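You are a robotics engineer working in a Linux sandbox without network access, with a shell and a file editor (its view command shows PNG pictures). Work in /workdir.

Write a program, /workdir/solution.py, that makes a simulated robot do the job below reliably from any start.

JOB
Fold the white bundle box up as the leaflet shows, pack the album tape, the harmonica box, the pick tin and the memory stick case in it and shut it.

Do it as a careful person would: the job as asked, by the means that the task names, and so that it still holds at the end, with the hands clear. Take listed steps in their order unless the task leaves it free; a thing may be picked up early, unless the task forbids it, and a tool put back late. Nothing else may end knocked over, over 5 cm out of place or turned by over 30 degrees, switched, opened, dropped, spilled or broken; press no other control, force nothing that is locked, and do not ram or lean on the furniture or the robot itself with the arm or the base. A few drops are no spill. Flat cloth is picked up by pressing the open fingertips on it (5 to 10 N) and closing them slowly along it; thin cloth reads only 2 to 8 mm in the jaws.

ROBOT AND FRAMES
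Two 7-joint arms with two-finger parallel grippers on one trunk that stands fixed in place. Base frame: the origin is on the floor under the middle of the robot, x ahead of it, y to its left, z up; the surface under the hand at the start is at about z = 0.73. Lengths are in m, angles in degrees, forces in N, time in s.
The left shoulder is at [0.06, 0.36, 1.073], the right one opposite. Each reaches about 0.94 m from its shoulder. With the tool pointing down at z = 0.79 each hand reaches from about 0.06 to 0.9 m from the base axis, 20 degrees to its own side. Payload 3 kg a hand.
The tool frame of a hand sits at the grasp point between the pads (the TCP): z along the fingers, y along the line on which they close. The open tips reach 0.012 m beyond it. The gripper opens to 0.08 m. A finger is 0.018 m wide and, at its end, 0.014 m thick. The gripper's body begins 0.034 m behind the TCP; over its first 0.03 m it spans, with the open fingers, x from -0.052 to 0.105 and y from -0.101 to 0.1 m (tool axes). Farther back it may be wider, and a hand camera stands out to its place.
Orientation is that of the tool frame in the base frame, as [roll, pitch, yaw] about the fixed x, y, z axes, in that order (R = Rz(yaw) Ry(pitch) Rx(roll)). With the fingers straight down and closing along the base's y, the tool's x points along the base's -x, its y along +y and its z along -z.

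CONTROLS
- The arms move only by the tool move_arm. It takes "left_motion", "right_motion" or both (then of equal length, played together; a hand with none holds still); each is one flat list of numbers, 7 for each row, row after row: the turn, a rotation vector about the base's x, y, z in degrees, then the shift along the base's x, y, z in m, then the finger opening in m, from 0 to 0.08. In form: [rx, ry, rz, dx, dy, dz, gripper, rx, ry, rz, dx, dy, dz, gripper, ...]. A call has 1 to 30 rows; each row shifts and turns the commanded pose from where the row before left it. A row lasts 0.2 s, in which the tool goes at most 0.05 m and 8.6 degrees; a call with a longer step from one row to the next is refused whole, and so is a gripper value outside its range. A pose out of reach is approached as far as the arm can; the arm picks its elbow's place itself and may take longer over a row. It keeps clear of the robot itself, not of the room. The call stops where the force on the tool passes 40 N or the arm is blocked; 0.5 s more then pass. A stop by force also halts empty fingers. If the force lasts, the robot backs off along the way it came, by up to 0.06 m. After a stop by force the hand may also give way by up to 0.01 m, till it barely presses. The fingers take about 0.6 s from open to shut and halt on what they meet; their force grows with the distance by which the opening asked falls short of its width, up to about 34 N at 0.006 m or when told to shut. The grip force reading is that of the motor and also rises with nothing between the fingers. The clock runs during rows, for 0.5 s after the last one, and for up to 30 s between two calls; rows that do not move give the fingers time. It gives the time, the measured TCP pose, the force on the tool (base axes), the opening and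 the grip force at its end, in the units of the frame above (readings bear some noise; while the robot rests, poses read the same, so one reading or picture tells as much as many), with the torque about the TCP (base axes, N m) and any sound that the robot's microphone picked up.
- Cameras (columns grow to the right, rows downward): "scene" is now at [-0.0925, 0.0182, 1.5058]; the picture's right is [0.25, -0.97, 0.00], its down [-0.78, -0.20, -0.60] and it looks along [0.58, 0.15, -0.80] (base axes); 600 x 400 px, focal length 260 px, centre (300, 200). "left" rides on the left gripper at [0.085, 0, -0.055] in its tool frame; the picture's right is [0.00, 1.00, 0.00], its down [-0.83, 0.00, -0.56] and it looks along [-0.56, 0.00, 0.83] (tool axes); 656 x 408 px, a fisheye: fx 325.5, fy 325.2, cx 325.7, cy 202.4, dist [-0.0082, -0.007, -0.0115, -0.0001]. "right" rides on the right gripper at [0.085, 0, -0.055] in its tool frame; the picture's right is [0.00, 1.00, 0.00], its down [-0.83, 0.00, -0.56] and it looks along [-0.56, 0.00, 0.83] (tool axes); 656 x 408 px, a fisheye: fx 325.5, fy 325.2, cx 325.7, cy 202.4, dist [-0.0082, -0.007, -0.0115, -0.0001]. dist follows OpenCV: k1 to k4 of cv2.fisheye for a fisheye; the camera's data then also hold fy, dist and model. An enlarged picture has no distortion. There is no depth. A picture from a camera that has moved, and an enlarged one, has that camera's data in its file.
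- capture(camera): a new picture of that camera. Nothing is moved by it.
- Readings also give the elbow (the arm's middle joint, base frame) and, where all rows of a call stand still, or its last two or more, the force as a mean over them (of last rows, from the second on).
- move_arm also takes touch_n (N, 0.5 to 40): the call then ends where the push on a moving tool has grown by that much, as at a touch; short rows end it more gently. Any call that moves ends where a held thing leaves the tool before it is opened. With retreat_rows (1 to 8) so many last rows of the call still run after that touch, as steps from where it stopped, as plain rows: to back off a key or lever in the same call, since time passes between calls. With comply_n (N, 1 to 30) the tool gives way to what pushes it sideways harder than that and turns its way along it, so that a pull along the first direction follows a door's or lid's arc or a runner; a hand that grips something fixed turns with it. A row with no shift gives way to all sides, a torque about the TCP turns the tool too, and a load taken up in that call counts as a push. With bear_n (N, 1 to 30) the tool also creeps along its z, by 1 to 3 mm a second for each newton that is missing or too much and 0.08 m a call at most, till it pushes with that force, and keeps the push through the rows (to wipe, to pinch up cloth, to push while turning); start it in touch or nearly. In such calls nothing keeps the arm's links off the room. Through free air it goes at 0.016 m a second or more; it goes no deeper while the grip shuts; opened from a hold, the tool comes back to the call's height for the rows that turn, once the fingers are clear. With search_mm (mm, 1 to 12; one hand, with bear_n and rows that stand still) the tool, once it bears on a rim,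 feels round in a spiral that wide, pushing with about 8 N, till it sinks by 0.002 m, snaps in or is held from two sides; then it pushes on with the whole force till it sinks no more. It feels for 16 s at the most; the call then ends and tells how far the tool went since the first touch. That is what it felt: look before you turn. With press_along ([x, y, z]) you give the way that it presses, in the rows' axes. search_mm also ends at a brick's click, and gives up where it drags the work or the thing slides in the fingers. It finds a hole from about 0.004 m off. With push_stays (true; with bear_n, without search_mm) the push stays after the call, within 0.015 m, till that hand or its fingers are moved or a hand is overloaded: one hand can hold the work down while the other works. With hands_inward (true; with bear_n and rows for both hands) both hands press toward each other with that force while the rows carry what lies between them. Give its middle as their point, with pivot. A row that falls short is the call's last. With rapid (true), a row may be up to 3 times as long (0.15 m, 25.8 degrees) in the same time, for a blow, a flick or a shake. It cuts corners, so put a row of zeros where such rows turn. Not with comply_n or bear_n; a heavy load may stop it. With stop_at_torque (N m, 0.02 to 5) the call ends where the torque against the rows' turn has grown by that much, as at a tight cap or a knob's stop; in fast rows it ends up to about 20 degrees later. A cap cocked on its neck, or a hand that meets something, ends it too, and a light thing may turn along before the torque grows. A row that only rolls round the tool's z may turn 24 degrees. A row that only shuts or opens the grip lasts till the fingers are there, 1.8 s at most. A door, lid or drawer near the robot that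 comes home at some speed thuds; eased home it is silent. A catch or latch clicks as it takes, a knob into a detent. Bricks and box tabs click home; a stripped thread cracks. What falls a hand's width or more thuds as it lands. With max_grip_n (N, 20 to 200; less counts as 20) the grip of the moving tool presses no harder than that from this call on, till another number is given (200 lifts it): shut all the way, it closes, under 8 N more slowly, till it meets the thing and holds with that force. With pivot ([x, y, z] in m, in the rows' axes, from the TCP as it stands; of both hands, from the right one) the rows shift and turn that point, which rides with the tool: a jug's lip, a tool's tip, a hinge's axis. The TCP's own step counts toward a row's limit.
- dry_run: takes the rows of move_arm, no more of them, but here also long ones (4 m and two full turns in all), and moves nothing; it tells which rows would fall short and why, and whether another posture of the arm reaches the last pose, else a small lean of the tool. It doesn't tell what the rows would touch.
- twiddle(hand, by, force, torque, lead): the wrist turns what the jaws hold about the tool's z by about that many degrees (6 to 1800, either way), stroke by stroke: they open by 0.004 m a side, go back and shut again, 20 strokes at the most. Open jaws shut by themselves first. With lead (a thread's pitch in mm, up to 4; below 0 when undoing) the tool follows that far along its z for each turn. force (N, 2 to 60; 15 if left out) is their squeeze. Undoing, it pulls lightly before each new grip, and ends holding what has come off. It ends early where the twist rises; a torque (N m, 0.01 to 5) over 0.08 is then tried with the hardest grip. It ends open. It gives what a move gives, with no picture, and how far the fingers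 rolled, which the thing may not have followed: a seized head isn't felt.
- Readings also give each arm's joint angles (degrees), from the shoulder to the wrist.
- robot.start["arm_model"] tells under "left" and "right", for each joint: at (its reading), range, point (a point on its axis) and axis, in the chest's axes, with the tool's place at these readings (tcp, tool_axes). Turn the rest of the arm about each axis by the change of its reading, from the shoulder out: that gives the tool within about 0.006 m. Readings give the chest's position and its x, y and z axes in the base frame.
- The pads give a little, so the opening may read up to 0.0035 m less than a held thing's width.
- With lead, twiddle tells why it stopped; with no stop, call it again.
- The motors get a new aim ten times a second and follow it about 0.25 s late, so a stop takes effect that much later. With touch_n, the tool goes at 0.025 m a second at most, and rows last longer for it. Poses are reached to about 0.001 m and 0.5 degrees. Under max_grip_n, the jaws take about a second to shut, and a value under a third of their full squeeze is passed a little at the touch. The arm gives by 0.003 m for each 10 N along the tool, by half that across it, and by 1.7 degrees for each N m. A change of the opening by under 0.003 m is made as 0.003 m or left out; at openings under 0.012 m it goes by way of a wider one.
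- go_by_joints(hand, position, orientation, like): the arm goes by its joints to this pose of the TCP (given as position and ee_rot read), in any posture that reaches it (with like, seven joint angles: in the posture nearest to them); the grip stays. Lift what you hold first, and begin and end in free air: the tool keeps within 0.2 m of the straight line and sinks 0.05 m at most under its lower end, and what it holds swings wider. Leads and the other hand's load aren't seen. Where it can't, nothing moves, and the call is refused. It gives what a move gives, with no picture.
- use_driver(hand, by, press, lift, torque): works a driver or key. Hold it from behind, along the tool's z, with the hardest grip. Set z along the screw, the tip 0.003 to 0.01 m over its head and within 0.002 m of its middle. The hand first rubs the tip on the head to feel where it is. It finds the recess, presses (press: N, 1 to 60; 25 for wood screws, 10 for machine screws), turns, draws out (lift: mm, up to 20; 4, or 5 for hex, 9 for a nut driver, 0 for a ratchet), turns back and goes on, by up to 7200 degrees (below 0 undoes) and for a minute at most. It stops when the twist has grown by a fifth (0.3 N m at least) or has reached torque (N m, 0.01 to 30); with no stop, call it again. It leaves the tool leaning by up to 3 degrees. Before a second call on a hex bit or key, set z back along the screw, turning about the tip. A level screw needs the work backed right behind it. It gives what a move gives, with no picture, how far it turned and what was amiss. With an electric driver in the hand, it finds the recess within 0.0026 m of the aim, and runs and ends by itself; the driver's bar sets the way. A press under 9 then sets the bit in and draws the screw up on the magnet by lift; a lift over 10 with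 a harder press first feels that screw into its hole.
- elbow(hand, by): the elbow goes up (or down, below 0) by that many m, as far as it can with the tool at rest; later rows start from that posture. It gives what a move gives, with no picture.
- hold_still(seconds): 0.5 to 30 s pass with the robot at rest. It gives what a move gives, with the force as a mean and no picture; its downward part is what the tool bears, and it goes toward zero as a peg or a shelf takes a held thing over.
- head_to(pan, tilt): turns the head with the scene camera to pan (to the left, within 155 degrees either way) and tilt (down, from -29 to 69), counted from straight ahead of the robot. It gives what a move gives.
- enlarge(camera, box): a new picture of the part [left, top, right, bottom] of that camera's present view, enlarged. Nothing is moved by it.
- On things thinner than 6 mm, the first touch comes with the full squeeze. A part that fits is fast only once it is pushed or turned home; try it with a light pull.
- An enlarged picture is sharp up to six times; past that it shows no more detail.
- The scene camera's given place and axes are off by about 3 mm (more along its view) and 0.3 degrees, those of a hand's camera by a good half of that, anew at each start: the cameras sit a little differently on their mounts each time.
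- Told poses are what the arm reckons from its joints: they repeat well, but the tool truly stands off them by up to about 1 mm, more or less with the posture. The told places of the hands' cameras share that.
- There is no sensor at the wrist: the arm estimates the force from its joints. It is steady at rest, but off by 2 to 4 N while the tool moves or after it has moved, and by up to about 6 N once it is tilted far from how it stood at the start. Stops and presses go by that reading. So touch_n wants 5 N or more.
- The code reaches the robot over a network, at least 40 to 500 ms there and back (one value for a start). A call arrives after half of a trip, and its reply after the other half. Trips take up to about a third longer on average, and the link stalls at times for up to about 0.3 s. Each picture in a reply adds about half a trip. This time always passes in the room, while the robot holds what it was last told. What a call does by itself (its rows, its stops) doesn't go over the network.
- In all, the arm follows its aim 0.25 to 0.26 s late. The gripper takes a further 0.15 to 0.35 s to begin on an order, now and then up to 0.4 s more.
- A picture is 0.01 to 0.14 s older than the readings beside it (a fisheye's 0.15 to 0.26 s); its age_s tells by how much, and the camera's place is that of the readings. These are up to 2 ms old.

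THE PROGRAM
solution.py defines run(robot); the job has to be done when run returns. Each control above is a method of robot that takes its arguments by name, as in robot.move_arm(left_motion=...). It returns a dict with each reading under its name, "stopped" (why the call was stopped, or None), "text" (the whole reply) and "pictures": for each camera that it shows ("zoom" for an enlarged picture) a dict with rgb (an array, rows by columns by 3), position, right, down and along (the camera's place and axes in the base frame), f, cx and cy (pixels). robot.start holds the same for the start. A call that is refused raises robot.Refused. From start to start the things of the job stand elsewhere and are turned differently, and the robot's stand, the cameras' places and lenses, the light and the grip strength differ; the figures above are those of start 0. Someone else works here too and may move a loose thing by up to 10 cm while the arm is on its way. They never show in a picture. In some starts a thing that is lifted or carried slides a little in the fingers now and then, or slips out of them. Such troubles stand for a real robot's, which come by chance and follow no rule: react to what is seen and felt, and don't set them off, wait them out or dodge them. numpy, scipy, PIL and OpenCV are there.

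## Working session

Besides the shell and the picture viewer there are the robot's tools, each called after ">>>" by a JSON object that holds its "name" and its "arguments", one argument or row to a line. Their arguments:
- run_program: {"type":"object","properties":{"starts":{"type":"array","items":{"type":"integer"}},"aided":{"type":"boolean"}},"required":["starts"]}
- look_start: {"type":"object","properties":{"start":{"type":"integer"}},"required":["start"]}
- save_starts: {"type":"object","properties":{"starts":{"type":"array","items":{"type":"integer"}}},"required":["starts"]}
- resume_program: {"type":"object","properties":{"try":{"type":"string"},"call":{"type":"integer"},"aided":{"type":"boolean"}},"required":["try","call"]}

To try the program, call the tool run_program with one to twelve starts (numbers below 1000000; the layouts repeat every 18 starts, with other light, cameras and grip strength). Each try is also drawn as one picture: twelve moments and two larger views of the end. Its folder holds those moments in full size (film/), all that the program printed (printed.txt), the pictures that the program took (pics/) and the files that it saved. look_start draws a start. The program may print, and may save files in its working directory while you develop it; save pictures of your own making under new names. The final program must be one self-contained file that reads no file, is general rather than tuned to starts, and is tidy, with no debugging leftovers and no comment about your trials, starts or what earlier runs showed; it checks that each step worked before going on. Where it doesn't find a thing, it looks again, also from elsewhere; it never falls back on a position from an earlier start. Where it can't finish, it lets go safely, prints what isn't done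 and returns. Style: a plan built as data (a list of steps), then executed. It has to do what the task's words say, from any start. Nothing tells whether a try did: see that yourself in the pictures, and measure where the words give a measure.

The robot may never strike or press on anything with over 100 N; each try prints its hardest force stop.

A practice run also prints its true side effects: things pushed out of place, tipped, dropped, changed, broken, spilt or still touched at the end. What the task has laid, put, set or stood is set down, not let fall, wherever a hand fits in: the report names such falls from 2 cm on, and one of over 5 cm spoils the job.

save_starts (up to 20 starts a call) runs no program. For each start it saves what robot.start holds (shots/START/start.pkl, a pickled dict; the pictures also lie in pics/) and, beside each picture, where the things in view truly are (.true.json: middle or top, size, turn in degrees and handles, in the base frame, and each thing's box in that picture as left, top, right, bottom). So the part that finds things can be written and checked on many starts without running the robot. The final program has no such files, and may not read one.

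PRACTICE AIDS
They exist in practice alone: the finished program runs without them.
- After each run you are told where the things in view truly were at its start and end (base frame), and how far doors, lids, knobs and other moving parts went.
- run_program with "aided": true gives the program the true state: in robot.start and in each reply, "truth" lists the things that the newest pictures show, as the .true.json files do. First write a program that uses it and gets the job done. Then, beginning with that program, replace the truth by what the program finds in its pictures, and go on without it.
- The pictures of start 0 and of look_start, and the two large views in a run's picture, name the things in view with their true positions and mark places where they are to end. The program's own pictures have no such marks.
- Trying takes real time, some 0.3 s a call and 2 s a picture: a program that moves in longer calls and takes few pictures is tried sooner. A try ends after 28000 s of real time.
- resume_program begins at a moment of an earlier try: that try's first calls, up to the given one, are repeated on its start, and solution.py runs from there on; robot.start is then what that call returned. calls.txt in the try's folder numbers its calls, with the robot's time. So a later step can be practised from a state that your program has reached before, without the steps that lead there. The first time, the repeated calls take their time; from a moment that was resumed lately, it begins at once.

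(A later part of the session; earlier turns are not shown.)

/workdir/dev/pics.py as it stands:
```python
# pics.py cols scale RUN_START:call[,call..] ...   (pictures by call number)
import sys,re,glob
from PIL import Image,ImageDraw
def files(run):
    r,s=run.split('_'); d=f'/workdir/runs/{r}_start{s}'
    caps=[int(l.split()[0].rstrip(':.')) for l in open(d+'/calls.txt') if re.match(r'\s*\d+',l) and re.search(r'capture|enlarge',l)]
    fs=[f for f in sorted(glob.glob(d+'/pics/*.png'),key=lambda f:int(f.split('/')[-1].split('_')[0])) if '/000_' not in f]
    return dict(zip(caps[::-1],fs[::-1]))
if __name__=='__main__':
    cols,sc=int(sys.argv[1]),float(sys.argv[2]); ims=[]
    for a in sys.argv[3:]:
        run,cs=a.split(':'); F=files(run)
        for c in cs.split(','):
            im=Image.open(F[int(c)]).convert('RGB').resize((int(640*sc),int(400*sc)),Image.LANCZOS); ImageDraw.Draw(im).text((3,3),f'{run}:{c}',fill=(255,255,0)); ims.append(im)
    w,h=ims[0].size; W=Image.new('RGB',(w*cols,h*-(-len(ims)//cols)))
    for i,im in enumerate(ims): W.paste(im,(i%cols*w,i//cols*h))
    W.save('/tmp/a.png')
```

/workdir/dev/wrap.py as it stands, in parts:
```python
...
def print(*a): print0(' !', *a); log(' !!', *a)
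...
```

>>> {"name": "run_program", "arguments": {
  "starts": [33,34,35,36,26,28,38,41,48],
  "aided": true
}}

```text
start 33: the program ran to its end; ended at 622 s after 334 calls; force stops 0; side effects: none; picture: runs/116_start33/film.png
truly, at the start (base frame, m): white bundle box middle [0.521, 0.223, 0.731], turned 8.0 degrees; album tape middle [0.452, -0.217, 0.773], turned -180.0 degrees; white bundle box inside top [0.521, 0.225, 0.733], turned 8.0 degrees; harmonica box middle [0.452, -0.127, 0.751], turned -180.0 degrees; pick tin middle [0.502, -0.042, 0.748], turned -180.0 degrees; memory stick case middle [0.407, -0.042, 0.747], turned -180.0 degrees; box leaflet middle [0.803, 0.289, 0.863], turned -94.0 degrees; white bundle box right side middle [0.652, 0.24, 0.731], turned to 0.0 degrees (shut 90.0, open 0.0); white bundle box right back ear middle [0.637, 0.351, 0.731], turned to 0.0 degrees (shut 90.0, open 0.0); white bundle box back wall middle [0.507, 0.334, 0.731], turned to -0.0 degrees (shut 90.0, open 0.0); bundle goods board middle [0.452, -0.122, 0.742], turned -180.0 degrees; white bundle box right front ear middle [0.667, 0.129, 0.731], turned to -0.0 degrees (shut 90.0, open 0.0); white bundle box front wall middle [0.536, 0.112, 0.731], turned to -0.0 degrees (shut 90.0, open 0.0); white bundle box right lid wing middle [0.613, 0.46, 0.731], turned to 0.0 degrees (shut 90.0, open 0.0); white bundle box lid middle [0.493, 0.44, 0.731], turned to 0.0 degrees (shut 90.0, open 0.0); white bundle box wall top middle [0.54, 0.083, 0.731], turned to -0.0 degrees (shut 90.0, open 0.0)
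truly, at the end (base frame, m): white bundle box middle [0.505, 0.134, 0.731], turned 4.0 degrees; white bundle box wall top middle [0.511, 0.051, 0.783], turned to 80.5 degrees (shut 90.0, open 0.0); white bundle box lid middle [0.504, 0.141, 0.78], turned to 94.1 degrees (shut 90.0, open 0.0); white bundle box back wall middle [0.498, 0.222, 0.757], turned to 87.7 degrees (shut 90.0, open 0.0); white bundle box front wall middle [0.511, 0.048, 0.757], turned to 89.5 degrees (shut 90.0, open 0.0); white bundle box inner wall middle [0.511, 0.055, 0.759], turned to 98.5 degrees (shut 90.0, open 0.0); white bundle box lid flap middle [0.51, 0.059, 0.756], turned to 85.7 degrees (shut 90.0, open 0.0); white bundle box left back ear middle [0.421, 0.212, 0.757], turned to 89.5 degrees (shut 90.0, open 0.0); white bundle box left front ear middle [0.434, 0.045, 0.757], turned to 89.6 degrees (shut 90.0, open 0.0); bundle goods board middle [0.452, -0.122, 0.742], turned -180.0 degrees; white bundle box left lid wing middle [0.403, 0.131, 0.76], turned to 91.4 degrees (shut 90.0, open 0.0); white bundle box right side middle [0.611, 0.142, 0.757], turned to 89.5 degrees (shut 90.0, open 0.0); white bundle box left side middle [0.399, 0.127, 0.757], turned to 89.9 degrees (shut 90.0, open 0.0); box leaflet middle [0.803, 0.289, 0.863], turned -94.0 degrees
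truly, parts that move: white bundle box right side turns from 90 (shut) to 0 (open) degrees: 0 at the start, 0 to 137.6 on the way, 89.5 at the end; white bundle box right back ear turns from 90 (shut) to 0 (open) degrees: 0 at the start, -4.6 to 162.6 on the way, 89.4 at the end; white bundle box back wall turns from 90 (shut) to 0 (open) degrees: -0 at the start, -0.1 to 90.5 on the way, 87.7 at the end; white bundle box right front ear turns from 90 (shut) to 0 (open) degrees: -0 at the start, -4.5 to 169.6 on the way, 89.6 at the end; white bundle box front wall turns from 90 (shut) to 0 (open) degrees: -0 at the start, -0.1 to 91 on the way, 89.5 at the end; white bundle box right lid wing turns from 90 (shut) to 0 (open) degrees: 0 at the start, 0 to 166.9 on the way, 97.1 at the end; white bundle box lid turns from 90 (shut) to 0 (open) degrees: 0 at the start, -0.7 to 94.1 on the way, 94.1 at the end; white bundle box wall top turns from 90 (shut) to 0 (open) degrees: -0 at the start, -0 to 97.1 on the way, 80.5 at the end
 ! The box is folded, packed and shut.
END ns=90 fs=90 nfe=90 ffe=90 nbe=90 fbe=89 front=90 top=80 inner=98 back=88 lid=94 nw=91 fw=97 flap=86

start 34: the program ran to its end; ended at 608 s after 351 calls; force stops 0; side effects: none; picture: runs/116_start34/film.png
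truly, at the start (base frame, m): white bundle box middle [0.446, 0.137, 0.731], turned -15.0 degrees; album tape middle [0.573, -0.195, 0.773], turned -87.0 degrees; white bundle box inside top [0.446, 0.139, 0.733], turned -15.0 degrees; harmonica box middle [0.483, -0.2, 0.751], turned -87.0 degrees; pick tin middle [0.396, -0.154, 0.748], turned -87.0 degrees; memory stick case middle [0.4, -0.249, 0.747], turned -87.0 degrees; white bundle box right side middle [0.574, 0.103, 0.731], turned to 0.0 degrees (shut 90.0, open 0.0); white bundle box right back ear middle [0.602, 0.211, 0.731], turned to 0.0 degrees (shut 90.0, open 0.0); box leaflet middle [0.827, 0.139, 0.863], turned -87.0 degrees; bundle goods board middle [0.478, -0.2, 0.742], turned -87.0 degrees; white bundle box right front ear middle [0.544, -0.005, 0.731], turned to -0.0 degrees (shut 90.0, open 0.0); white bundle box back wall middle [0.475, 0.246, 0.731], turned to -0.0 degrees (shut 90.0, open 0.0); white bundle box right lid wing middle [0.621, 0.321, 0.731], turned to 0.0 degrees (shut 90.0, open 0.0); white bundle box front wall middle [0.417, 0.029, 0.731], turned to -0.0 degrees (shut 90.0, open 0.0); white bundle box lid middle [0.503, 0.349, 0.731], turned to 0.0 degrees (shut 90.0, open 0.0); white bundle box wall top middle [0.409, 0.001, 0.731], turned to -0.0 degrees (shut 90.0, open 0.0)
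truly, at the end (base frame, m): white bundle box wall top middle [0.519, -0.064, 0.783], turned to 88.1 degrees (shut 90.0, open 0.0); white bundle box lid middle [0.511, 0.027, 0.781], turned to 93.7 degrees (shut 90.0, open 0.0); white bundle box back wall middle [0.504, 0.107, 0.757], turned to 87.7 degrees (shut 90.0, open 0.0); white bundle box front wall middle [0.519, -0.067, 0.757], turned to 89.4 degrees (shut 90.0, open 0.0); white bundle box inner wall middle [0.518, -0.06, 0.758], turned to 91.1 degrees (shut 90.0, open 0.0); bundle goods board middle [0.478, -0.2, 0.742], turned -87.0 degrees; white bundle box lid flap middle [0.518, -0.055, 0.758], turned to 86.1 degrees (shut 90.0, open 0.0); white bundle box left back ear middle [0.427, 0.096, 0.757], turned to 89.5 degrees (shut 90.0, open 0.0); white bundle box left front ear middle [0.442, -0.07, 0.757], turned to 89.6 degrees (shut 90.0, open 0.0); white bundle box left lid wing middle [0.409, 0.015, 0.761], turned to 88.7 degrees (shut 90.0, open 0.0); white bundle box left side middle [0.405, 0.011, 0.757], turned to 89.9 degrees (shut 90.0, open 0.0); white bundle box right side middle [0.618, 0.029, 0.757], turned to 89.4 degrees (shut 90.0, open 0.0); box leaflet middle [0.827, 0.139, 0.863], turned -87.0 degrees
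truly, parts that move: white bundle box right side turns from 90 (shut) to 0 (open) degrees: 0 at the start, 0 to 138.8 on the way, 89.4 at the end; white bundle box right back ear turns from 90 (shut) to 0 (open) degrees: 0 at the start, -6.6 to 162.3 on the way, 89.6 at the end; white bundle box right front ear turns from 90 (shut) to 0 (open) degrees: -0 at the start, -6.5 to 171.5 on the way, 89.6 at the end; white bundle box back wall turns from 90 (shut) to 0 (open) degrees: -0 at the start, -0.2 to 90.5 on the way, 87.7 at the end; white bundle box right lid wing turns from 90 (shut) to 0 (open) degrees: 0 at the start, 0 to 167.2 on the way, 97.9 at the end; white bundle box front wall turns from 90 (shut) to 0 (open) degrees: -0 at the start, -0.1 to 90.9 on the way, 89.4 at the end; white bundle box lid turns from 90 (shut) to 0 (open) degrees: 0 at the start, -0.7 to 93.7 on the way, 93.7 at the end; white bundle box wall top turns from 90 (shut) to 0 (open) degrees: -0 at the start, -1.5 to 97.9 on the way, 88.1 at the end
 ! The box is folded, packed and shut.
END ns=90 fs=89 nfe=90 ffe=90 nbe=90 fbe=90 front=89 top=88 inner=91 back=88 lid=94 nw=89 fw=98 flap=86

start 35: the program ran to its end; ended at 648 s after 343 calls; force stops 1, the hardest at 40 N; side effects: none; picture: runs/116_start35/film.png
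truly, at the start (base frame, m): white bundle box middle [0.559, 0.189, 0.731], turned 19.0 degrees; album tape middle [0.688, -0.122, 0.773], turned -79.0 degrees; white bundle box inside top [0.558, 0.191, 0.733], turned 19.0 degrees; harmonica box middle [0.6, -0.139, 0.751], turned -79.0 degrees; pick tin middle [0.507, -0.106, 0.748], turned -79.0 degrees; memory stick case middle [0.525, -0.199, 0.747], turned -79.0 degrees; white bundle box back wall middle [0.521, 0.295, 0.731], turned to -0.0 degrees (shut 90.0, open 0.0); white bundle box right back ear middle [0.646, 0.339, 0.731], turned to 0.0 degrees (shut 90.0, open 0.0); white bundle box lid middle [0.486, 0.396, 0.731], turned to -0.0 degrees (shut 90.0, open 0.0); white bundle box right side middle [0.683, 0.233, 0.731], turned to 0.0 degrees (shut 90.0, open 0.0); white bundle box left back ear middle [0.397, 0.251, 0.731], turned to 0.0 degrees (shut 90.0, open 0.0); bundle goods board middle [0.595, -0.14, 0.742], turned -79.0 degrees; white bundle box right lid wing middle [0.599, 0.44, 0.731], turned to 0.0 degrees (shut 90.0, open 0.0); white bundle box left side middle [0.434, 0.145, 0.731], turned to 0.0 degrees (shut 90.0, open 0.0); white bundle box front wall middle [0.596, 0.083, 0.731], turned to -0.0 degrees (shut 90.0, open 0.0); white bundle box left lid wing middle [0.37, 0.359, 0.731], turned to 0.0 degrees (shut 90.0, open 0.0)
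truly, at the end (base frame, m): white bundle box middle [0.524, 0.097, 0.731], turned 5.0 degrees; white bundle box wall top middle [0.532, 0.014, 0.783], turned to 83.4 degrees (shut 90.0, open 0.0); white bundle box back wall middle [0.516, 0.184, 0.757], turned to 87.6 degrees (shut 90.0, open 0.0); white bundle box lid middle [0.524, 0.104, 0.782], turned to 92.8 degrees (shut 90.0, open 0.0); white bundle box front wall middle [0.532, 0.011, 0.757], turned to 89.5 degrees (shut 90.0, open 0.0); white bundle box inner wall middle [0.532, 0.018, 0.758], turned to 95.7 degrees (shut 90.0, open 0.0); white bundle box lid flap middle [0.531, 0.022, 0.76], turned to 87.0 degrees (shut 90.0, open 0.0); white bundle box left back ear middle [0.439, 0.173, 0.757], turned to 89.5 degrees (shut 90.0, open 0.0); bundle goods board middle [0.594, -0.14, 0.742], turned -79.0 degrees; white bundle box left front ear middle [0.455, 0.007, 0.757], turned to 89.6 degrees (shut 90.0, open 0.0); white bundle box left lid wing middle [0.423, 0.092, 0.762], turned to 91.6 degrees (shut 90.0, open 0.0); white bundle box right side middle [0.631, 0.107, 0.757], turned to 89.3 degrees (shut 90.0, open 0.0); white bundle box left side middle [0.418, 0.087, 0.757], turned to 90.0 degrees (shut 90.0, open 0.0); box leaflet middle [0.918, 0.283, 0.863], turned -83.0 degrees
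truly, parts that move: white bundle box back wall turns from 90 (shut) to 0 (open) degrees: -0 at the start, -0.3 to 90.5 on the way, 87.6 at the end; white bundle box right back ear turns from 90 (shut) to 0 (open) degrees: 0 at the start, -3.5 to 161.8 on the way, 89.7 at the end; white bundle box lid turns from 90 (shut) to 0 (open) degrees: -0 at the start, -0.7 to 92.8 on the way, 92.8 at the end; white bundle box right side turns from 90 (shut) to 0 (open) degrees: 0 at the start, 0 to 136.9 on the way, 89.3 at the end; white bundle box left back ear turns from 90 (shut) to 0 (open) degrees: 0 at the start, -13.7 to 160.5 on the way, 89.5 at the end; white bundle box right lid wing turns from 90 (shut) to 0 (open) degrees: 0 at the start, 0 to 167.3 on the way, 98.3 at the end; white bundle box left side turns from 90 (shut) to 0 (open) degrees: 0 at the start, 0 to 142.5 on the way, 90 at the end; white bundle box front wall turns from 90 (shut) to 0 (open) degrees: -0 at the start, -0.1 to 91.1 on the way, 89.5 at the end
 ! raise the near wing: the card has sprung back
 ! The box is folded, packed and shut.
END ns=90 fs=89 nfe=90 ffe=90 nbe=90 fbe=90 front=90 top=83 inner=96 back=88 lid=93 nw=92 fw=98 flap=87

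start 36: the program ran to its end; ended at 588 s after 338 calls; force stops 0; side effects: none; picture: runs/116_start36/film.png
truly, at the start (base frame, m): white bundle box middle [0.558, 0.235, 0.731], turned 19.0 degrees; album tape middle [0.609, -0.096, 0.773], turned -91.0 degrees; white bundle box inside top [0.558, 0.237, 0.733], turned 19.0 degrees; harmonica box middle [0.519, -0.093, 0.751], turned -91.0 degrees; pick tin middle [0.435, -0.041, 0.748], turned -91.0 degrees; memory stick case middle [0.433, -0.136, 0.747], turned -91.0 degrees; bundle goods board middle [0.514, -0.093, 0.742], turned -91.0 degrees; white bundle box right side middle [0.683, 0.278, 0.731], turned to 0.0 degrees (shut 90.0, open 0.0); white bundle box back wall middle [0.522, 0.341, 0.731], turned to -0.0 degrees (shut 90.0, open 0.0); white bundle box front wall middle [0.595, 0.129, 0.731], turned to -0.0 degrees (shut 90.0, open 0.0); white bundle box right back ear middle [0.647, 0.383, 0.731], turned to 0.0 degrees (shut 90.0, open 0.0); white bundle box right front ear middle [0.719, 0.171, 0.731], turned to -0.0 degrees (shut 90.0, open 0.0); box leaflet middle [0.872, 0.237, 0.863], turned -86.0 degrees; white bundle box wall top middle [0.604, 0.101, 0.731], turned to -0.0 degrees (shut 90.0, open 0.0); white bundle box left side middle [0.433, 0.192, 0.731], turned to 0.0 degrees (shut 90.0, open 0.0); white bundle box inner wall middle [0.613, 0.075, 0.731], turned to -0.0 degrees (shut 90.0, open 0.0)
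truly, at the end (base frame, m): white bundle box wall top middle [0.52, 0.053, 0.783], turned to 88.5 degrees (shut 90.0, open 0.0); white bundle box lid middle [0.512, 0.143, 0.78], turned to 93.8 degrees (shut 90.0, open 0.0); white bundle box back wall middle [0.506, 0.223, 0.757], turned to 87.7 degrees (shut 90.0, open 0.0); white bundle box front wall middle [0.52, 0.049, 0.757], turned to 89.4 degrees (shut 90.0, open 0.0); bundle goods board middle [0.513, -0.093, 0.742], turned -92.0 degrees; white bundle box inner wall middle [0.519, 0.056, 0.758], turned to 90.7 degrees (shut 90.0, open 0.0); white bundle box lid flap middle [0.519, 0.061, 0.757], turned to 85.9 degrees (shut 90.0, open 0.0); white bundle box left back ear middle [0.428, 0.212, 0.757], turned to 89.5 degrees (shut 90.0, open 0.0); white bundle box left front ear middle [0.443, 0.046, 0.757], turned to 89.6 degrees (shut 90.0, open 0.0); white bundle box left lid wing middle [0.411, 0.132, 0.76], turned to 90.6 degrees (shut 90.0, open 0.0); white bundle box right side middle [0.619, 0.145, 0.757], turned to 89.5 degrees (shut 90.0, open 0.0); white bundle box left side middle [0.407, 0.127, 0.757], turned to 90.2 degrees (shut 90.0, open 0.0); box leaflet middle [0.872, 0.237, 0.863], turned -86.0 degrees
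truly, parts that move: white bundle box right side turns from 90 (shut) to 0 (open) degrees: 0 at the start, 0 to 137 on the way, 89.5 at the end; white bundle box back wall turns from 90 (shut) to 0 (open) degrees: -0 at the start, -0.1 to 90.5 on the way, 87.7 at the end; white bundle box front wall turns from 90 (shut) to 0 (open) degrees: -0 at the start, -0.1 to 91.1 on the way, 89.4 at the end; white bundle box right back ear turns from 90 (shut) to 0 (open) degrees: 0 at the start, -3.7 to 162.7 on the way, 89.5 at the end; white bundle box right front ear turns from 90 (shut) to 0 (open) degrees: -0 at the start, -3.6 to 172 on the way, 89.6 at the end; white bundle box wall top turns from 90 (shut) to 0 (open) degrees: -0 at the start, -0 to 97.9 on the way, 88.5 at the end; white bundle box left side turns from 90 (shut) to 0 (open) degrees: 0 at the start, 0 to 142.1 on the way, 90.2 at the end; white bundle box inner wall turns from 90 (shut) to 0 (open) degrees: -0 at the start, -0 to 108.2 on the way, 90.7 at the end
 ! The box is folded, packed and shut.
END ns=90 fs=90 nfe=90 ffe=90 nbe=90 fbe=90 front=89 top=88 inner=91 back=88 lid=94 nw=91 fw=98 flap=86

start 26: the program ran to its end; ended at 570 s after 302 calls; force stops 1, the hardest at 40 N; side effects: none; picture: runs/116_start26/film.png
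truly, at the start (base frame, m): white bundle box middle [0.561, 0.267, 0.731], turned -2.0 degrees; album tape middle [0.572, -0.175, 0.773], turned -173.0 degrees; white bundle box inside top [0.562, 0.269, 0.733], turned -2.0 degrees; harmonica box middle [0.561, -0.085, 0.751], turned -173.0 degrees; pick tin middle [0.599, 0.005, 0.748], turned -173.0 degrees; memory stick case middle [0.505, -0.007, 0.747], turned -173.0 degrees; white bundle box front wall middle [0.558, 0.155, 0.731], turned to -0.0 degrees (shut 90.0, open 0.0); white bundle box wall top middle [0.557, 0.126, 0.731], turned to -0.0 degrees (shut 90.0, open 0.0); white bundle box left front ear middle [0.426, 0.158, 0.731], turned to -0.0 degrees (shut 90.0, open 0.0); white bundle box left side middle [0.429, 0.271, 0.731], turned to 0.0 degrees (shut 90.0, open 0.0); white bundle box inner wall middle [0.556, 0.097, 0.731], turned to -0.0 degrees (shut 90.0, open 0.0); white bundle box back wall middle [0.565, 0.379, 0.731], turned to -0.0 degrees (shut 90.0, open 0.0); white bundle box right front ear middle [0.69, 0.15, 0.731], turned to -0.0 degrees (shut 90.0, open 0.0); white bundle box right side middle [0.694, 0.263, 0.731], turned to 0.0 degrees (shut 90.0, open 0.0); bundle goods board middle [0.56, -0.08, 0.742], turned -173.0 degrees; white bundle box left back ear middle [0.433, 0.383, 0.731], turned to 0.0 degrees (shut 90.0, open 0.0)
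truly, at the end (base frame, m): white bundle box middle [0.516, 0.188, 0.731], turned 5.0 degrees; album tape middle [0.486, 0.165, 0.741], turned -175.0 degrees; white bundle box inside top [0.516, 0.19, 0.733], turned 5.0 degrees; harmonica box middle [0.596, -0.123, 0.751], turned -171.0 degrees; pick tin middle [0.6, 0.005, 0.748], turned -173.0 degrees; memory stick case middle [0.505, -0.007, 0.747], turned -173.0 degrees; white bundle box lid flap middle [0.494, 0.44, 0.884], turned to 57.6 degrees (shut 90.0, open 0.0); white bundle box right lid wing middle [0.598, 0.378, 0.829], turned to 100.3 degrees (shut 90.0, open 0.0); white bundle box lid middle [0.499, 0.38, 0.811], turned to 6.0 degrees (shut 90.0, open 0.0); bundle goods board middle [0.56, -0.08, 0.742], turned -173.0 degrees; white bundle box left lid wing middle [0.398, 0.361, 0.829], turned to 90.2 degrees (shut 90.0, open 0.0); white bundle box wall top middle [0.523, 0.105, 0.783], turned to 80.1 degrees (shut 90.0, open 0.0); white bundle box right back ear middle [0.586, 0.279, 0.757], turned to 87.9 degrees (shut 90.0, open 0.0); white bundle box back wall middle [0.506, 0.296, 0.746], turned to 33.4 degrees (shut 90.0, open 0.0); white bundle box right front ear middle [0.6, 0.112, 0.757], turned to 89.6 degrees (shut 90.0, open 0.0); white bundle box front wall middle [0.523, 0.102, 0.757], turned to 89.5 degrees (shut 90.0, open 0.0)
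truly, parts that move: white bundle box front wall turns from 90 (shut) to 0 (open) degrees: -0 at the start, -0.1 to 91.1 on the way, 89.5 at the end; white bundle box wall top turns from 90 (shut) to 0 (open) degrees: -0 at the start, -0 to 96.6 on the way, 80.1 at the end; white bundle box left front ear turns from 90 (shut) to 0 (open) degrees: -0 at the start, -14.2 to 172 on the way, 89.6 at the end; white bundle box left side turns from 90 (shut) to 0 (open) degrees: 0 at the start, 0 to 142.8 on the way, 90 at the end; white bundle box inner wall turns from 90 (shut) to 0 (open) degrees: -0 at the start, -0 to 109.7 on the way, 99 at the end; white bundle box back wall turns from 90 (shut) to 0 (open) degrees: -0 at the start, -0.1 to 90.5 on the way, 33.4 at the end; white bundle box right front ear turns from 90 (shut) to 0 (open) degrees: -0 at the start, -4.1 to 172 on the way, 89.6 at the end; white bundle box right side turns from 90 (shut) to 0 (open) degrees: 0 at the start, 0 to 137.4 on the way, 89.4 at the end
31 TROUBLE at call 258
 ! pack the harmonica box: stopped in row 9 (right hand): the force on the tool changed by as much as was asked; the commanded pose now lies on the row's line, as far along as the tool got
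31 TROUBLE at call 271
 ! pack the harmonica box: stopped in row 9 (right hand): the force on the tool changed by as much as was asked; the commanded pose now lies on the row's line, as far along as the tool got
31 TROUBLE at call 284
 ! pack the harmonica box: stopped in row 9 (right hand): the force on the tool changed by as much as was asked; the commanded pose now lies on the row's line, as far along as the tool got
31 TROUBLE at call 298
 ! pack the harmonica box: stopped in row 9 (right hand): the force on the tool changed by as much as was asked; the commanded pose now lies on the row's line, as far along as the tool got
 ! Not done: pack the harmonica box; pack the pick tin; pack the memory stick case; shut the lid
END ns=90 fs=89 nfe=90 ffe=90 nbe=86 fbe=88 front=90 top=80 inner=99 back=33 lid=6 nw=90 fw=100 flap=58

start 28: the program ran to its end; ended at 614 s after 336 calls; force stops 0; side effects: none; picture: runs/116_start28/film.png
truly, at the start (base frame, m): white bundle box middle [0.561, 0.186, 0.731], turned 27.0 degrees; album tape middle [0.685, -0.1, 0.773], turned -74.0 degrees; white bundle box inside top [0.56, 0.188, 0.733], turned 27.0 degrees; harmonica box middle [0.599, -0.124, 0.751], turned -74.0 degrees; pick tin middle [0.503, -0.099, 0.748], turned -74.0 degrees; memory stick case middle [0.529, -0.19, 0.747], turned -74.0 degrees; bundle goods board middle [0.594, -0.125, 0.742], turned -74.0 degrees; white bundle box back wall middle [0.509, 0.286, 0.731], turned to -0.0 degrees (shut 90.0, open 0.0); white bundle box left back ear middle [0.392, 0.225, 0.731], turned to 0.0 degrees (shut 90.0, open 0.0); white bundle box lid middle [0.46, 0.381, 0.731], turned to -0.0 degrees (shut 90.0, open 0.0); white bundle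 box left side middle [0.444, 0.126, 0.731], turned to 0.0 degrees (shut 90.0, open 0.0); white bundle box left lid wing middle [0.351, 0.328, 0.731], turned to 0.0 degrees (shut 90.0, open 0.0); white bundle box left front ear middle [0.496, 0.026, 0.731], turned to -0.0 degrees (shut 90.0, open 0.0); white bundle box right back ear middle [0.627, 0.346, 0.731], turned to 0.0 degrees (shut 90.0, open 0.0); white bundle box right lid wing middle [0.567, 0.44, 0.731], turned to 0.0 degrees (shut 90.0, open 0.0); white bundle box right side middle [0.678, 0.247, 0.731], turned to 0.0 degrees (shut 90.0, open 0.0)
truly, at the end (base frame, m): white bundle box wall top middle [0.542, 0.041, 0.783], turned to 80.5 degrees (shut 90.0, open 0.0); white bundle box lid middle [0.53, 0.131, 0.779], turned to 94.6 degrees (shut 90.0, open 0.0); white bundle box back wall middle [0.519, 0.211, 0.757], turned to 87.7 degrees (shut 90.0, open 0.0); white bundle box front wall middle [0.542, 0.038, 0.757], turned to 89.5 degrees (shut 90.0, open 0.0); white bundle box inner wall middle [0.541, 0.045, 0.759], turned to 98.6 degrees (shut 90.0, open 0.0); white bundle box left back ear middle [0.442, 0.196, 0.757], turned to 89.5 degrees (shut 90.0, open 0.0); white bundle box lid flap middle [0.541, 0.049, 0.755], turned to 85.2 degrees (shut 90.0, open 0.0); bundle goods board middle [0.593, -0.125, 0.742], turned -74.0 degrees; white bundle box left front ear middle [0.465, 0.031, 0.757], turned to 89.6 degrees (shut 90.0, open 0.0); white bundle box left lid wing middle [0.43, 0.115, 0.759], turned to 91.7 degrees (shut 90.0, open 0.0); white bundle box left side middle [0.425, 0.109, 0.757], turned to 90.0 degrees (shut 90.0, open 0.0); white bundle box right side middle [0.636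, 0.138, 0.757], turned to 89.7 degrees (shut 90.0, open 0.0); box leaflet middle [0.898, 0.269, 0.863], turned -95.0 degrees
truly, parts that move: white bundle box back wall turns from 90 (shut) to 0 (open) degrees: -0 at the start, -0.1 to 90.5 on the way, 87.7 at the end; white bundle box left back ear turns from 90 (shut) to 0 (open) degrees: 0 at the start, -14.7 to 160.8 on the way, 89.5 at the end; white bundle box lid turns from 90 (shut) to 0 (open) degrees: -0 at the start, -0.8 to 94.6 on the way, 94.6 at the end; white bundle box left side turns from 90 (shut) to 0 (open) degrees: 0 at the start, 0 to 142.9 on the way, 90 at the end; white bundle box left lid wing turns from 90 (shut) to 0 (open) degrees: 0 at the start, -0.1 to 156.9 on the way, 91.7 at the end; white bundle box left front ear turns from 90 (shut) to 0 (open) degrees: -0 at the start, -14.5 to 172 on the way, 89.6 at the end; white bundle box right back ear turns from 90 (shut) to 0 (open) degrees: 0 at the start, -4.6 to 163.1 on the way, 89.8 at the end; white bundle box right lid wing turns from 90 (shut) to 0 (open) degrees: 0 at the start, 0 to 167.4 on the way, 98.3 at the end
 ! The box is folded, packed and shut.
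END ns=90 fs=90 nfe=90 ffe=90 nbe=90 fbe=90 front=90 top=80 inner=99 back=88 lid=95 nw=92 fw=98 flap=85

start 38: the program ran to its end; ended at 605 s after 336 calls; force stops 0; side effects: none; picture: runs/116_start38/film.png
truly, at the start (base frame, m): white bundle box middle [0.523, 0.122, 0.731], turned -2.0 degrees; album tape middle [0.591, -0.292, 0.773], turned -99.0 degrees; white bundle box inside top [0.523, 0.124, 0.733], turned -2.0 degrees; harmonica box middle [0.502, -0.277, 0.751], turned -99.0 degrees; pick tin middle [0.426, -0.214, 0.748], turned -99.0 degrees; memory stick case middle [0.411, -0.308, 0.747], turned -99.0 degrees; white bundle box front wall middle [0.519, 0.01, 0.731], turned to -0.0 degrees (shut 90.0, open 0.0); white bundle box wall top middle [0.518, -0.019, 0.731], turned to -0.0 degrees (shut 90.0, open 0.0); white bundle box inner wall middle [0.517, -0.048, 0.731], turned to -0.0 degrees (shut 90.0, open 0.0); white bundle box left front ear middle [0.387, 0.014, 0.731], turned to -0.0 degrees (shut 90.0, open 0.0); bundle goods board middle [0.497, -0.276, 0.742], turned -99.0 degrees; white bundle box left side middle [0.391, 0.127, 0.731], turned to 0.0 degrees (shut 90.0, open 0.0); white bundle box right front ear middle [0.651, 0.004, 0.731], turned to -0.0 degrees (shut 90.0, open 0.0); white bundle box right side middle [0.655, 0.117, 0.731], turned to 0.0 degrees (shut 90.0, open 0.0); white bundle box back wall middle [0.528, 0.234, 0.731], turned to -0.0 degrees (shut 90.0, open 0.0); white bundle box left back ear middle [0.396, 0.238, 0.731], turned to 0.0 degrees (shut 90.0, open 0.0)
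truly, at the end (base frame, m): white bundle box middle [0.518, -0.039, 0.731], turned 5.0 degrees; white bundle box wall top middle [0.526, -0.122, 0.783], turned to 80.9 degrees (shut 90.0, open 0.0); white bundle box lid middle [0.518, -0.032, 0.779], turned to 94.4 degrees (shut 90.0, open 0.0); white bundle box back wall middle [0.51, 0.048, 0.757], turned to 87.9 degrees (shut 90.0, open 0.0); white bundle box front wall middle [0.526, -0.125, 0.757], turned to 89.5 degrees (shut 90.0, open 0.0); white bundle box inner wall middle [0.525, -0.118, 0.759], turned to 98.2 degrees (shut 90.0, open 0.0); bundle goods board middle [0.497, -0.276, 0.742], turned -99.0 degrees; white bundle box lid flap middle [0.525, -0.114, 0.755], turned to 85.4 degrees (shut 90.0, open 0.0); white bundle box left front ear middle [0.449, -0.129, 0.757], turned to 89.6 degrees (shut 90.0, open 0.0); white bundle box left lid wing middle [0.418, -0.044, 0.759], turned to 94.6 degrees (shut 90.0, open 0.0); white bundle box left side middle [0.412, -0.048, 0.757], turned to 90.4 degrees (shut 90.0, open 0.0); white bundle box right side middle [0.624, -0.029, 0.757], turned to 89.6 degrees (shut 90.0, open 0.0); box leaflet middle [0.817, 0.106, 0.863], turned -93.0 degrees
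truly, parts that move: white bundle box front wall turns from 90 (shut) to 0 (open) degrees: -0 at the start, -0.1 to 91.1 on the way, 89.5 at the end; white bundle box wall top turns from 90 (shut) to 0 (open) degrees: -0 at the start, -0 to 97.2 on the way, 80.9 at the end; white bundle box inner wall turns from 90 (shut) to 0 (open) degrees: -0 at the start, -0 to 110.4 on the way, 98.2 at the end; white bundle box left front ear turns from 90 (shut) to 0 (open) degrees: -0 at the start, -15.9 to 172 on the way, 89.6 at the end; white bundle box left side turns from 90 (shut) to 0 (open) degrees: 0 at the start, 0 to 143.3 on the way, 90.4 at the end; white bundle box right front ear turns from 90 (shut) to 0 (open) degrees: -0 at the start, -5.9 to 172 on the way, 89.6 at the end; white bundle box right side turns from 90 (shut) to 0 (open) degrees: 0 at the start, 0 to 138.5 on the way, 89.6 at the end; white bundle box back wall turns from 90 (shut) to 0 (open) degrees: -0 at the start, -0.4 to 90.5 on the way, 87.9 at the end
 ! The box is folded, packed and shut.
END ns=90 fs=90 nfe=90 ffe=90 nbe=90 fbe=90 front=90 top=81 inner=98 back=88 lid=94 nw=95 fw=98 flap=85

start 41: the program ran to its end; ended at 575 s after 325 calls; force stops 0; side effects: none; picture: runs/116_start41/film.png
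truly, at the start (base frame, m): white bundle box middle [0.489, 0.069, 0.731], turned 6.0 degrees; album tape middle [0.409, -0.286, 0.773], turned 107.0 degrees; white bundle box inside top [0.489, 0.07, 0.733], turned 6.0 degrees; harmonica box middle [0.496, -0.26, 0.751], turned 107.0 degrees; pick tin middle [0.591, -0.283, 0.748], turned 107.0 degrees; memory stick case middle [0.564, -0.192, 0.747], turned 107.0 degrees; white bundle box back wall middle [0.477, 0.18, 0.731], turned to -0.0 degrees (shut 90.0, open 0.0); white bundle box front wall middle [0.501, -0.043, 0.731], turned to -0.0 degrees (shut 90.0, open 0.0); white bundle box left side middle [0.358, 0.054, 0.731], turned to 0.0 degrees (shut 90.0, open 0.0); white bundle box right side middle [0.62, 0.083, 0.731], turned to 0.0 degrees (shut 90.0, open 0.0); white bundle box wall top middle [0.505, -0.072, 0.731], turned to -0.0 degrees (shut 90.0, open 0.0); white bundle box left back ear middle [0.346, 0.165, 0.731], turned to 0.0 degrees (shut 90.0, open 0.0); white bundle box left front ear middle [0.37, -0.058, 0.731], turned to -0.0 degrees (shut 90.0, open 0.0); white bundle box inner wall middle [0.508, -0.1, 0.731], turned to -0.0 degrees (shut 90.0, open 0.0); white bundle box right back ear middle [0.608, 0.194, 0.731], turned to 0.0 degrees (shut 90.0, open 0.0); white bundle box right front ear middle [0.633, -0.029, 0.731], turned to -0.0 degrees (shut 90.0, open 0.0)
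truly, at the end (base frame, m): white bundle box middle [0.505, -0.012, 0.731], turned 4.0 degrees; white bundle box wall top middle [0.512, -0.095, 0.783], turned to 80.1 degrees (shut 90.0, open 0.0); white bundle box lid middle [0.505, -0.005, 0.781], turned to 93.4 degrees (shut 90.0, open 0.0); white bundle box back wall middle [0.499, 0.076, 0.757], turned to 87.6 degrees (shut 90.0, open 0.0); white bundle box front wall middle [0.512, -0.098, 0.757], turned to 89.5 degrees (shut 90.0, open 0.0); white bundle box inner wall middle [0.511, -0.091, 0.759], turned to 99.0 degrees (shut 90.0, open 0.0); white bundle box lid flap middle [0.511, -0.087, 0.758], turned to 86.3 degrees (shut 90.0, open 0.0); bundle goods board middle [0.5, -0.258, 0.742], turned 107.0 degrees; white bundle box left back ear middle [0.422, 0.066, 0.757], turned to 89.5 degrees (shut 90.0, open 0.0); white bundle box left front ear middle [0.435, -0.101, 0.757], turned to 89.6 degrees (shut 90.0, open 0.0); white bundle box left lid wing middle [0.406, -0.015, 0.761], turned to 96.9 degrees (shut 90.0, open 0.0); white bundle box right side middle [0.612, -0.004, 0.757], turned to 89.4 degrees (shut 90.0, open 0.0); white bundle box left side middle [0.399, -0.02, 0.757], turned to 90.2 degrees (shut 90.0, open 0.0); box leaflet middle [0.803, 0.11, 0.863], turned -90.0 degrees
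truly, parts that move: white bundle box back wall turns from 90 (shut) to 0 (open) degrees: -0 at the start, -0.1 to 90.5 on the way, 87.6 at the end; white bundle box front wall turns from 90 (shut) to 0 (open) degrees: -0 at the start, -0.1 to 91 on the way, 89.5 at the end; white bundle box left side turns from 90 (shut) to 0 (open) degrees: 0 at the start, 0 to 142.1 on the way, 90.2 at the end; white bundle box right side turns from 90 (shut) to 0 (open) degrees: 0 at the start, 0 to 136.7 on the way, 89.4 at the end; white bundle box wall top turns from 90 (shut) to 0 (open) degrees: -0 at the start, -0 to 94.6 on the way, 80.1 at the end; white bundle box left back ear turns from 90 (shut) to 0 (open) degrees: 0 at the start, -12.9 to 160.1 on the way, 89.5 at the end; white bundle box left front ear turns from 90 (shut) to 0 (open) degrees: -0 at the start, -12.7 to 172 on the way, 89.6 at the end; white bundle box inner wall turns from 90 (shut) to 0 (open) degrees: -0 at the start, -0 to 111.2 on the way, 99 at the end
 ! The box is folded, packed and shut.
END ns=90 fs=89 nfe=90 ffe=90 nbe=90 fbe=90 front=90 top=80 inner=99 back=88 lid=93 nw=97 fw=98 flap=86

start 48: the program ran to its end; ended at 704 s after 394 calls; force stops 0; side effects: none; picture: runs/116_start48/film.png
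truly, at the start (base frame, m): white bundle box middle [0.576, 0.251, 0.731], turned 30.0 degrees; album tape middle [0.553, -0.226, 0.773], turned -174.0 degrees; white bundle box inside top [0.575, 0.253, 0.733], turned 30.0 degrees; harmonica box middle [0.543, -0.136, 0.751], turned -174.0 degrees; pick tin middle [0.585, -0.047, 0.748], turned -174.0 degrees; memory stick case middle [0.49, -0.056, 0.747], turned -174.0 degrees; bundle goods board middle [0.543, -0.131, 0.742], turned -174.0 degrees; white bundle box back wall middle [0.52, 0.348, 0.731], turned to -0.0 degrees (shut 90.0, open 0.0); white bundle box right back ear middle [0.635, 0.414, 0.731], turned to 0.0 degrees (shut 90.0, open 0.0); white bundle box lid middle [0.467, 0.441, 0.731], turned to -0.0 degrees (shut 90.0, open 0.0); white bundle box left back ear middle [0.406, 0.282, 0.731], turned to 0.0 degrees (shut 90.0, open 0.0); white bundle box right side middle [0.69, 0.317, 0.731], turned to 0.0 degrees (shut 90.0, open 0.0); white bundle box right lid wing middle [0.57, 0.505, 0.731], turned to 0.0 degrees (shut 90.0, open 0.0); white bundle box left side middle [0.461, 0.185, 0.731], turned to 0.0 degrees (shut 90.0, open 0.0); white bundle box left lid wing middle [0.359, 0.383, 0.731], turned to 0.0 degrees (shut 90.0, open 0.0); white bundle box front wall middle [0.632, 0.154, 0.731], turned to -0.0 degrees (shut 90.0, open 0.0)
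truly, at the end (base frame, m): white bundle box wall top middle [0.545, 0.068, 0.783], turned to 83.6 degrees (shut 90.0, open 0.0); white bundle box back wall middle [0.527, 0.238, 0.757], turned to 87.7 degrees (shut 90.0, open 0.0); white bundle box lid middle [0.535, 0.158, 0.779], turned to 94.6 degrees (shut 90.0, open 0.0); white bundle box front wall middle [0.545, 0.065, 0.757], turned to 89.5 degrees (shut 90.0, open 0.0); white bundle box inner wall middle [0.544, 0.072, 0.758], turned to 95.5 degrees (shut 90.0, open 0.0); white bundle box lid flap middle [0.544, 0.076, 0.755], turned to 85.2 degrees (shut 90.0, open 0.0); white bundle box left back ear middle [0.45, 0.226, 0.757], turned to 89.5 degrees (shut 90.0, open 0.0); white bundle box left front ear middle [0.468, 0.06, 0.757], turned to 89.6 degrees (shut 90.0, open 0.0); bundle goods board middle [0.543, -0.13, 0.742], turned -174.0 degrees; white bundle box left lid wing middle [0.434, 0.145, 0.759], turned to 89.0 degrees (shut 90.0, open 0.0); white bundle box right side middle [0.642, 0.162, 0.757], turned to 89.6 degrees (shut 90.0, open 0.0); white bundle box left side middle [0.43, 0.14, 0.757], turned to 89.7 degrees (shut 90.0, open 0.0); box leaflet middle [0.871, 0.269, 0.863], turned -91.0 degrees
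truly, parts that move: white bundle box back wall turns from 90 (shut) to 0 (open) degrees: -0 at the start, -0.1 to 90.5 on the way, 87.7 at the end; white bundle box right back ear turns from 90 (shut) to 0 (open) degrees: 0 at the start, -5.8 to 161.6 on the way, 89.7 at the end; white bundle box lid turns from 90 (shut) to 0 (open) degrees: -0 at the start, -0.7 to 94.6 on the way, 94.6 at the end; white bundle box left back ear turns from 90 (shut) to 0 (open) degrees: 0 at the start, -14.6 to 160.2 on the way, 89.5 at the end; white bundle box right side turns from 90 (shut) to 0 (open) degrees: 0 at the start, 0 to 138.4 on the way, 89.6 at the end; white bundle box right lid wing turns from 90 (shut) to 0 (open) degrees: 0 at the start, 0 to 167.1 on the way, 96.8 at the end; white bundle box left side turns from 90 (shut) to 0 (open) degrees: 0 at the start, -0.2 to 142.9 on the way, 89.7 at the end; white bundle box left lid wing turns from 90 (shut) to 0 (open) degrees: 0 at the start, -0.5 to 153.5 on the way, 89 at the end
1 TROUBLE at call 15
 ! lay the blank ready: the box has moved
30 TROUBLE at call 288
 ! pack the album tape: stopped in row 4 (right hand): the held thing left the tool; the commanded pose is now the measured one
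 ! The box is folded, packed and shut.
END ns=90 fs=90 nfe=90 ffe=90 nbe=90 fbe=90 front=90 top=84 inner=96 back=88 lid=95 nw=89 fw=97 flap=85
```

```bash
cd /workdir/runs; grep -A17 "== 31" 116_start26/log.txt | head -19 | cut -c1-22,62-190; grep -h "STRAY" 116_start*/log.txt | sort | awk '{print $3,$4,$5,$6,$7,$8,$9,$10}' | head -20; grep -B1 "passe\|40 N" 116_start{26,35}/log.txt ../runs/115_start21/log.txt | cut -c1-260 | head -9; grep -B2 -A9 "has moved" 116_start48/log.txt | cut -c1-150 | head -8
```

```text
== 31 pack the harmoni
   252 move t493.7 l p/33 r p[  22.2 -277.3  144.7] f[-0.3  1.4  0.3] g60.4/0 
   FIT 253 harmo right 0. ] yaw 0 tilt 0 0.5s
   MOVED 254 harmonica
   254 move t495.9 l p0.0/34 r p[  22.4 -278.    74.5] f[-1.7  0.2  1.5] g60.4/0 
   FIT 255 harmo right0.2  0. ] yaw 0 tilt 0 0.5s
   256 move t498.2 l p0.0/34 r p[  55.3 -318.    73.7] f[-0.1  0.2  0.9] g60.4/0 
   FIT 257 harmo right.2  0. ] yaw 0 tilt 0 0.6s
   258 move t502.1 l p0.0/33 r p[  55.3 -317.8   37.5] f[-1.2 -0.4  1.4] g60.4/1 stopped in row 9 (right hand): the force on the tool changed by as muc
 @ ['take_step:1453', topped in row 9 (right hand): the force on the tool changed by as much as was asked; the commanded pose now lies on the row's lin
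 !! pack the harmonicae force on the tool changed by as much as was asked; the commanded pose now lies on the row's line, as far along as the tool got
   259 move t505.4 l p0.0/34 r p[  54.8 -317.8  189.1] f[-0.4 -1.6  0.1] g70.4/0 
   260 go_b t507.7 l p0.0/33 r p[  54.8 -317.8  189.5] f[ 0.   0.1 -0.9] g70.4/0 
   261 move t509.0 l p59.5/0 r p[  54.9 -317.7  189.4] f[ 0.  0. -1.] g70.4/0 
   262 go_b t511.3 l p59.5/0 r p[ -30.  -130.1  209.6] f[-0.2  0.4  0.4] g70.4/0 
   263 move t513.5 l p59.5/0 r p[ -29.7 -130.4  210.4] f[-0.5  0.1  0.6] g60.4/0 
   LOOK n389-3 d0.2 1s(top 86/80)
== 31 pack the harmoni
   267 move t517.3 l p59.5/0 r p[  52.5 -317.4  145. ] f[-0.5  0.5 -0.1] g60.4/0 
left False [2.3 1.1 3.5] 7  
right False [1. 0.8 8. ] 13 
right False [1.3 0.9 8.3] 20  
right False [1.3 1.4 7.7] 12  
right False [1.3 1.4 7.7] 11  
right False [1.4 0.9 8.3] 19  
right False [0.2 0.4 7.6] 17  
right False [0.4 0.1 8. ] 19 
right False [0.9 1.2 8.1] 13  
right False [1.2 1.2 7.4] 15  
right False [0.3 0.5 7.6] 15  
right False [0.5 0.2 8. ] 18 
right False [1. 0.8 8. ] 12 
right False [1. 1.3 8.1] 13  
right False [1.3 1.2 7.4] 14  
right False [0.3 0.5 7.6] 14  
right False [0.5 0.3 8. ] 18 
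right False [0.8 1. 7.3] 17  
right False [1. 0.9 8. ] 13 
right False [1. 1.3 8.1] 12  
116_start26/log.txt- !! pack the harmonica box: stopped in row 9 (right hand): the force on the tool changed by as much as was asked; the commanded pose now lies on the row's line, as far along as the tool got
116_start26/log.txt:   285 move t545.2 l p[ 69.4 250.  249.8] f[ 2.3 -1.1  1. ] g59.5/0 r p[  53.3 -316.6   37.6] f[0.4 0.5 0.8] g70.4/0 stopped in row 2 (right hand): the force on the tool passed its limit at 40 N (the readings are from after the stop); the c
--
116_start35/log.txt-   MOVED 206 white bundle box [18. 13.  0.] 0.0
116_start35/log.txt:   206 move t381.9 l p[114.2 234.4  18.7] f[ 1.1 -2.3  4.4] g27.8/0 r p[-128.7  223.7   44.1] f[-2.3 -3.2 -1.9] g27.8/0 stopped in row 13 (left hand): the force on the tool passed its limit at 40 N (the readings are from after the stop); th
--
../runs/115_start21/log.txt-   203 move t379.7 l p[114.7 231.7  15.3] f[8.4 0.6 3.3] g27.5/0 r p[-151.8  223.2   13.9] f[-9.4 -0.6  0.7] g28.4/0 
../runs/115_start21/log.txt:   204 move t381.8 l p[116.6 232.3  17.8] f[ 4.6 -0.8  2.2] g27.5/0 r p[-145.   223.2   27.8] f[-3.6  2.3 -0.3] g28.4/0 stopped in row 7 (left hand): the force on the tool passed its limit at 40 N (the readings are from after the st
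   11 move t20.9 l p[105.8 147.8  17. ] f[-1.3  2.7  9.1] g0.0/22 r p[-105.6  -40.2   15.3] f[ 3.6 -2.7  9.5] g0.0/25 
   12 move t23.1 l p[ 70.9 161.7 145.8] f[-0.1  0.8  0.8] g0.0/22 r p[ -19.8 -105.9  143. ] f[ 0.   0.7 -0.4] g0.0/24 
 @ ['take_step:1586', 'take_step:1453', 'drag_blank:945'] the box has moved
 !! lay the blank ready: the box has moved
   16 move t26.3 l p[ 71.3 159.3 145.8] f[0.1 0.9 0.9] g0.0/22 r p[-68.4 -87.4 193.7] f[ 0.6 -1.6 -0.3] g10.1/0 
   17 move t28.3 l p[ 73.9 167.6 195.5] f[ 0.9 -0.5  0.2] g10.1/0 r p[-68.4 -87.4 193.4] f[-0.2 -1.8  0.8] g10.1/0 
   18 go_b t29.5 l p[ 70.3 250.  249.8] f[ 1.5  0.4 -0.6] g10.1/0 r p[-68.4 -87.1 193.4] f[-1.1  1.6  0. ] g10.1/0 
   19 move t30.9 l p[ 70.8 250.2 250. ] f[ 0.4  0.1 -0.4] g60.0/0 r p[-68.1 -87.4 193.5] f[-0.7  1.7 -0.2] g10.1/0 
```

```bash
cd /workdir/dev; export OMP_NUM_THREADS=1; python3 - <<'E'
from pics import files
print([c for c in sorted(files('116_26')) if 246<c<272])
E
python3 pics.py 2 0.8 116_26:255,257
```

```text
[251, 253, 255, 257, 264, 265, 266, 268, 270]
```

View /tmp/a.png

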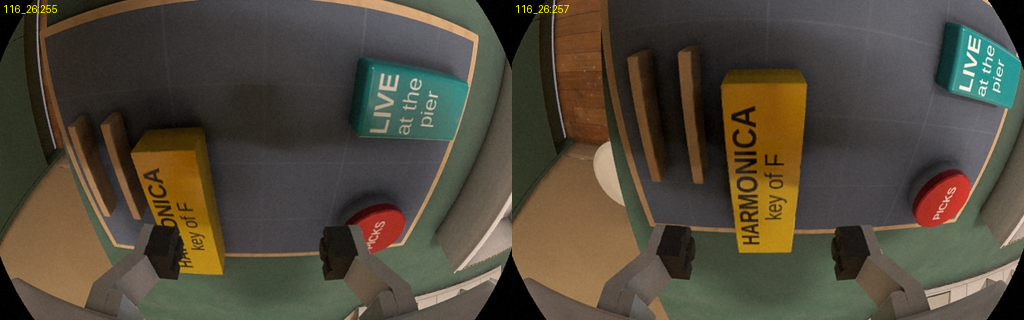

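```bash
cd /workdir/runs; grep "FIT 257\|FIT 270" 116_start26/log.txt; grep -h "STRAY.*True" 116_start*/log.txt | head; grep -h -B1 "STRAY" 116_start33/log.txt | grep -v STRAY | cut -c1-130 | head -4; grep -n "^== " 116_start35/log.txt | sed -n '25,27p'; grep -A14 "== 25" 116_start35/log.txt | cut -c1-140; grep -B16 "has moved" 116_start48/log.txt | grep "LOOK\|MOVED" | cut -c1-120
```

```text
   FIT 257 harmo right score 2.11 w34 fl9 jump 0 err [-1.   0.2  0. ] yaw 0 tilt 0 0.6s
   FIT 270 harmo right score 2.14 w34 fl9 jump 0 err [-1.   0.2  0. ] yaw 0 tilt 0 0.5s
   17 move t25.3 l p[ 66.7 163.2  16.8] f[ 3.1 -0.5  7.5] g0.0/21 r p[ -27.9 -102.    15.5] f[ 3.9 -2.2  4.2] g0.0/21 
--
   42 move t55.7 l p[115.8  50.9  27.2] f[18.   0.5 -1.3] g79.2/8 r p[-122.8   28.6   13.7] f[-13.2  -6.6  18.9] g79.8/0 
   43 move t57.4 l p[113.7  50.7  33.8] f[18.6  1.8  1.2] g79.2/9 r p[-122.8   28.6   13.7] f[-13.3  -6.7  18.9] g79.8/0 
223:== 24 raise the far wing (call 194)
231:== 25 raise the near wing (call 203)
249:== 26 bring the box to the goods (call 221)
== 25 raise the near wing (call 203)
   204 move t375.9 l p[141.6 233.7  25.7] f[ 0.7 -1.   2.1] g27.8/0 r p[-160.7  223.    24.5] f[-0.1  0.7  1. ] g27.8/0 
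   205 move t378.7 l p[113.3 234.3  14.8] f[ 7.8 -1.4  3.8] g27.8/0 r p[-153.4  223.    12.9] f[-8.3 -0.5  0.5] g27.8/0 
   MOVED 206 white bundle box [18. 13.  0.] 0.0
   206 move t381.9 l p[114.2 234.4  18.7] f[ 1.1 -2.3  4.4] g27.8/0 r p[-128.7  223.7   44.1] f[-2.3 -3.2 -1.9] g27.8/0 stopped in row 13 (l
   207 move t386.8 l p[114.2 234.   18.3] f[ 3.1  3.5 15.9] g27.8/0 r p[-90.1 222.8  19.2] f[-0.4  0.3  2.6] g27.8/0 
   208 hold t392.5 l p[114.1 234.   18.3] f[ 2.9  3.6 15.9] g27.8/0 r p[-90.2 222.9  19. ] f[ 0.2 -0.6  2.8] g27.8/0 
   209 move t396.1 l p[143.9 233.4  72.5] f[ 1.  -1.3  0.4] g27.8/0 r p[-142.4  223.6   82.6] f[-1.6  0.2  0.1] g27.8/0 
   LOOK n150-1 d0.4 6s 212 err 0.4 1.3 yaw 39.0/39 nw=4~1/6
 !! raise the near wing: the card has sprung back
   213 move t404.9 l p[143.2 232.9  25.1] f[-0.4 -1.2  1.1] g27.8/0 r p[-160.1  223.1   23.6] f[-0.6 -2.2 -1.7] g27.8/0 
   214 move t407.6 l p[115.  234.   13.6] f[ 7.3 -0.9  2.9] g27.8/0 r p[-152.6  223.4   13. ] f[-8.  -2.  -0.5] g27.8/0 
   215 move t411.5 l p[116.  233.6  14.5] f[ 6.3 -0.6  5.8] g27.8/0 r p[-109.1  224.9   49.4] f[-4.1 -0.6  4.7] g27.8/0 
   216 move t415.4 l p[112.7 233.3  14.9] f[ 3.1 -0.   8. ] g27.8/0 r p[-88.5 223.7  22.3] f[ 1.2 -0.9  6.7] g27.8/0 
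   217 hold t421.1 l p[112.7 233.3  14.9] f[3.1 0.  7.8] g27.8/0 r p[-88.6 223.7  22.2] f[ 1.5 -0.7  6.2] g27.8/0 
   LOOK n200-0 d0.3 0s 7 err 0.1 2.4 yaw 30.0/30
   MOVED 10 white bundle box [-14.   8.   0.] -11.0
```

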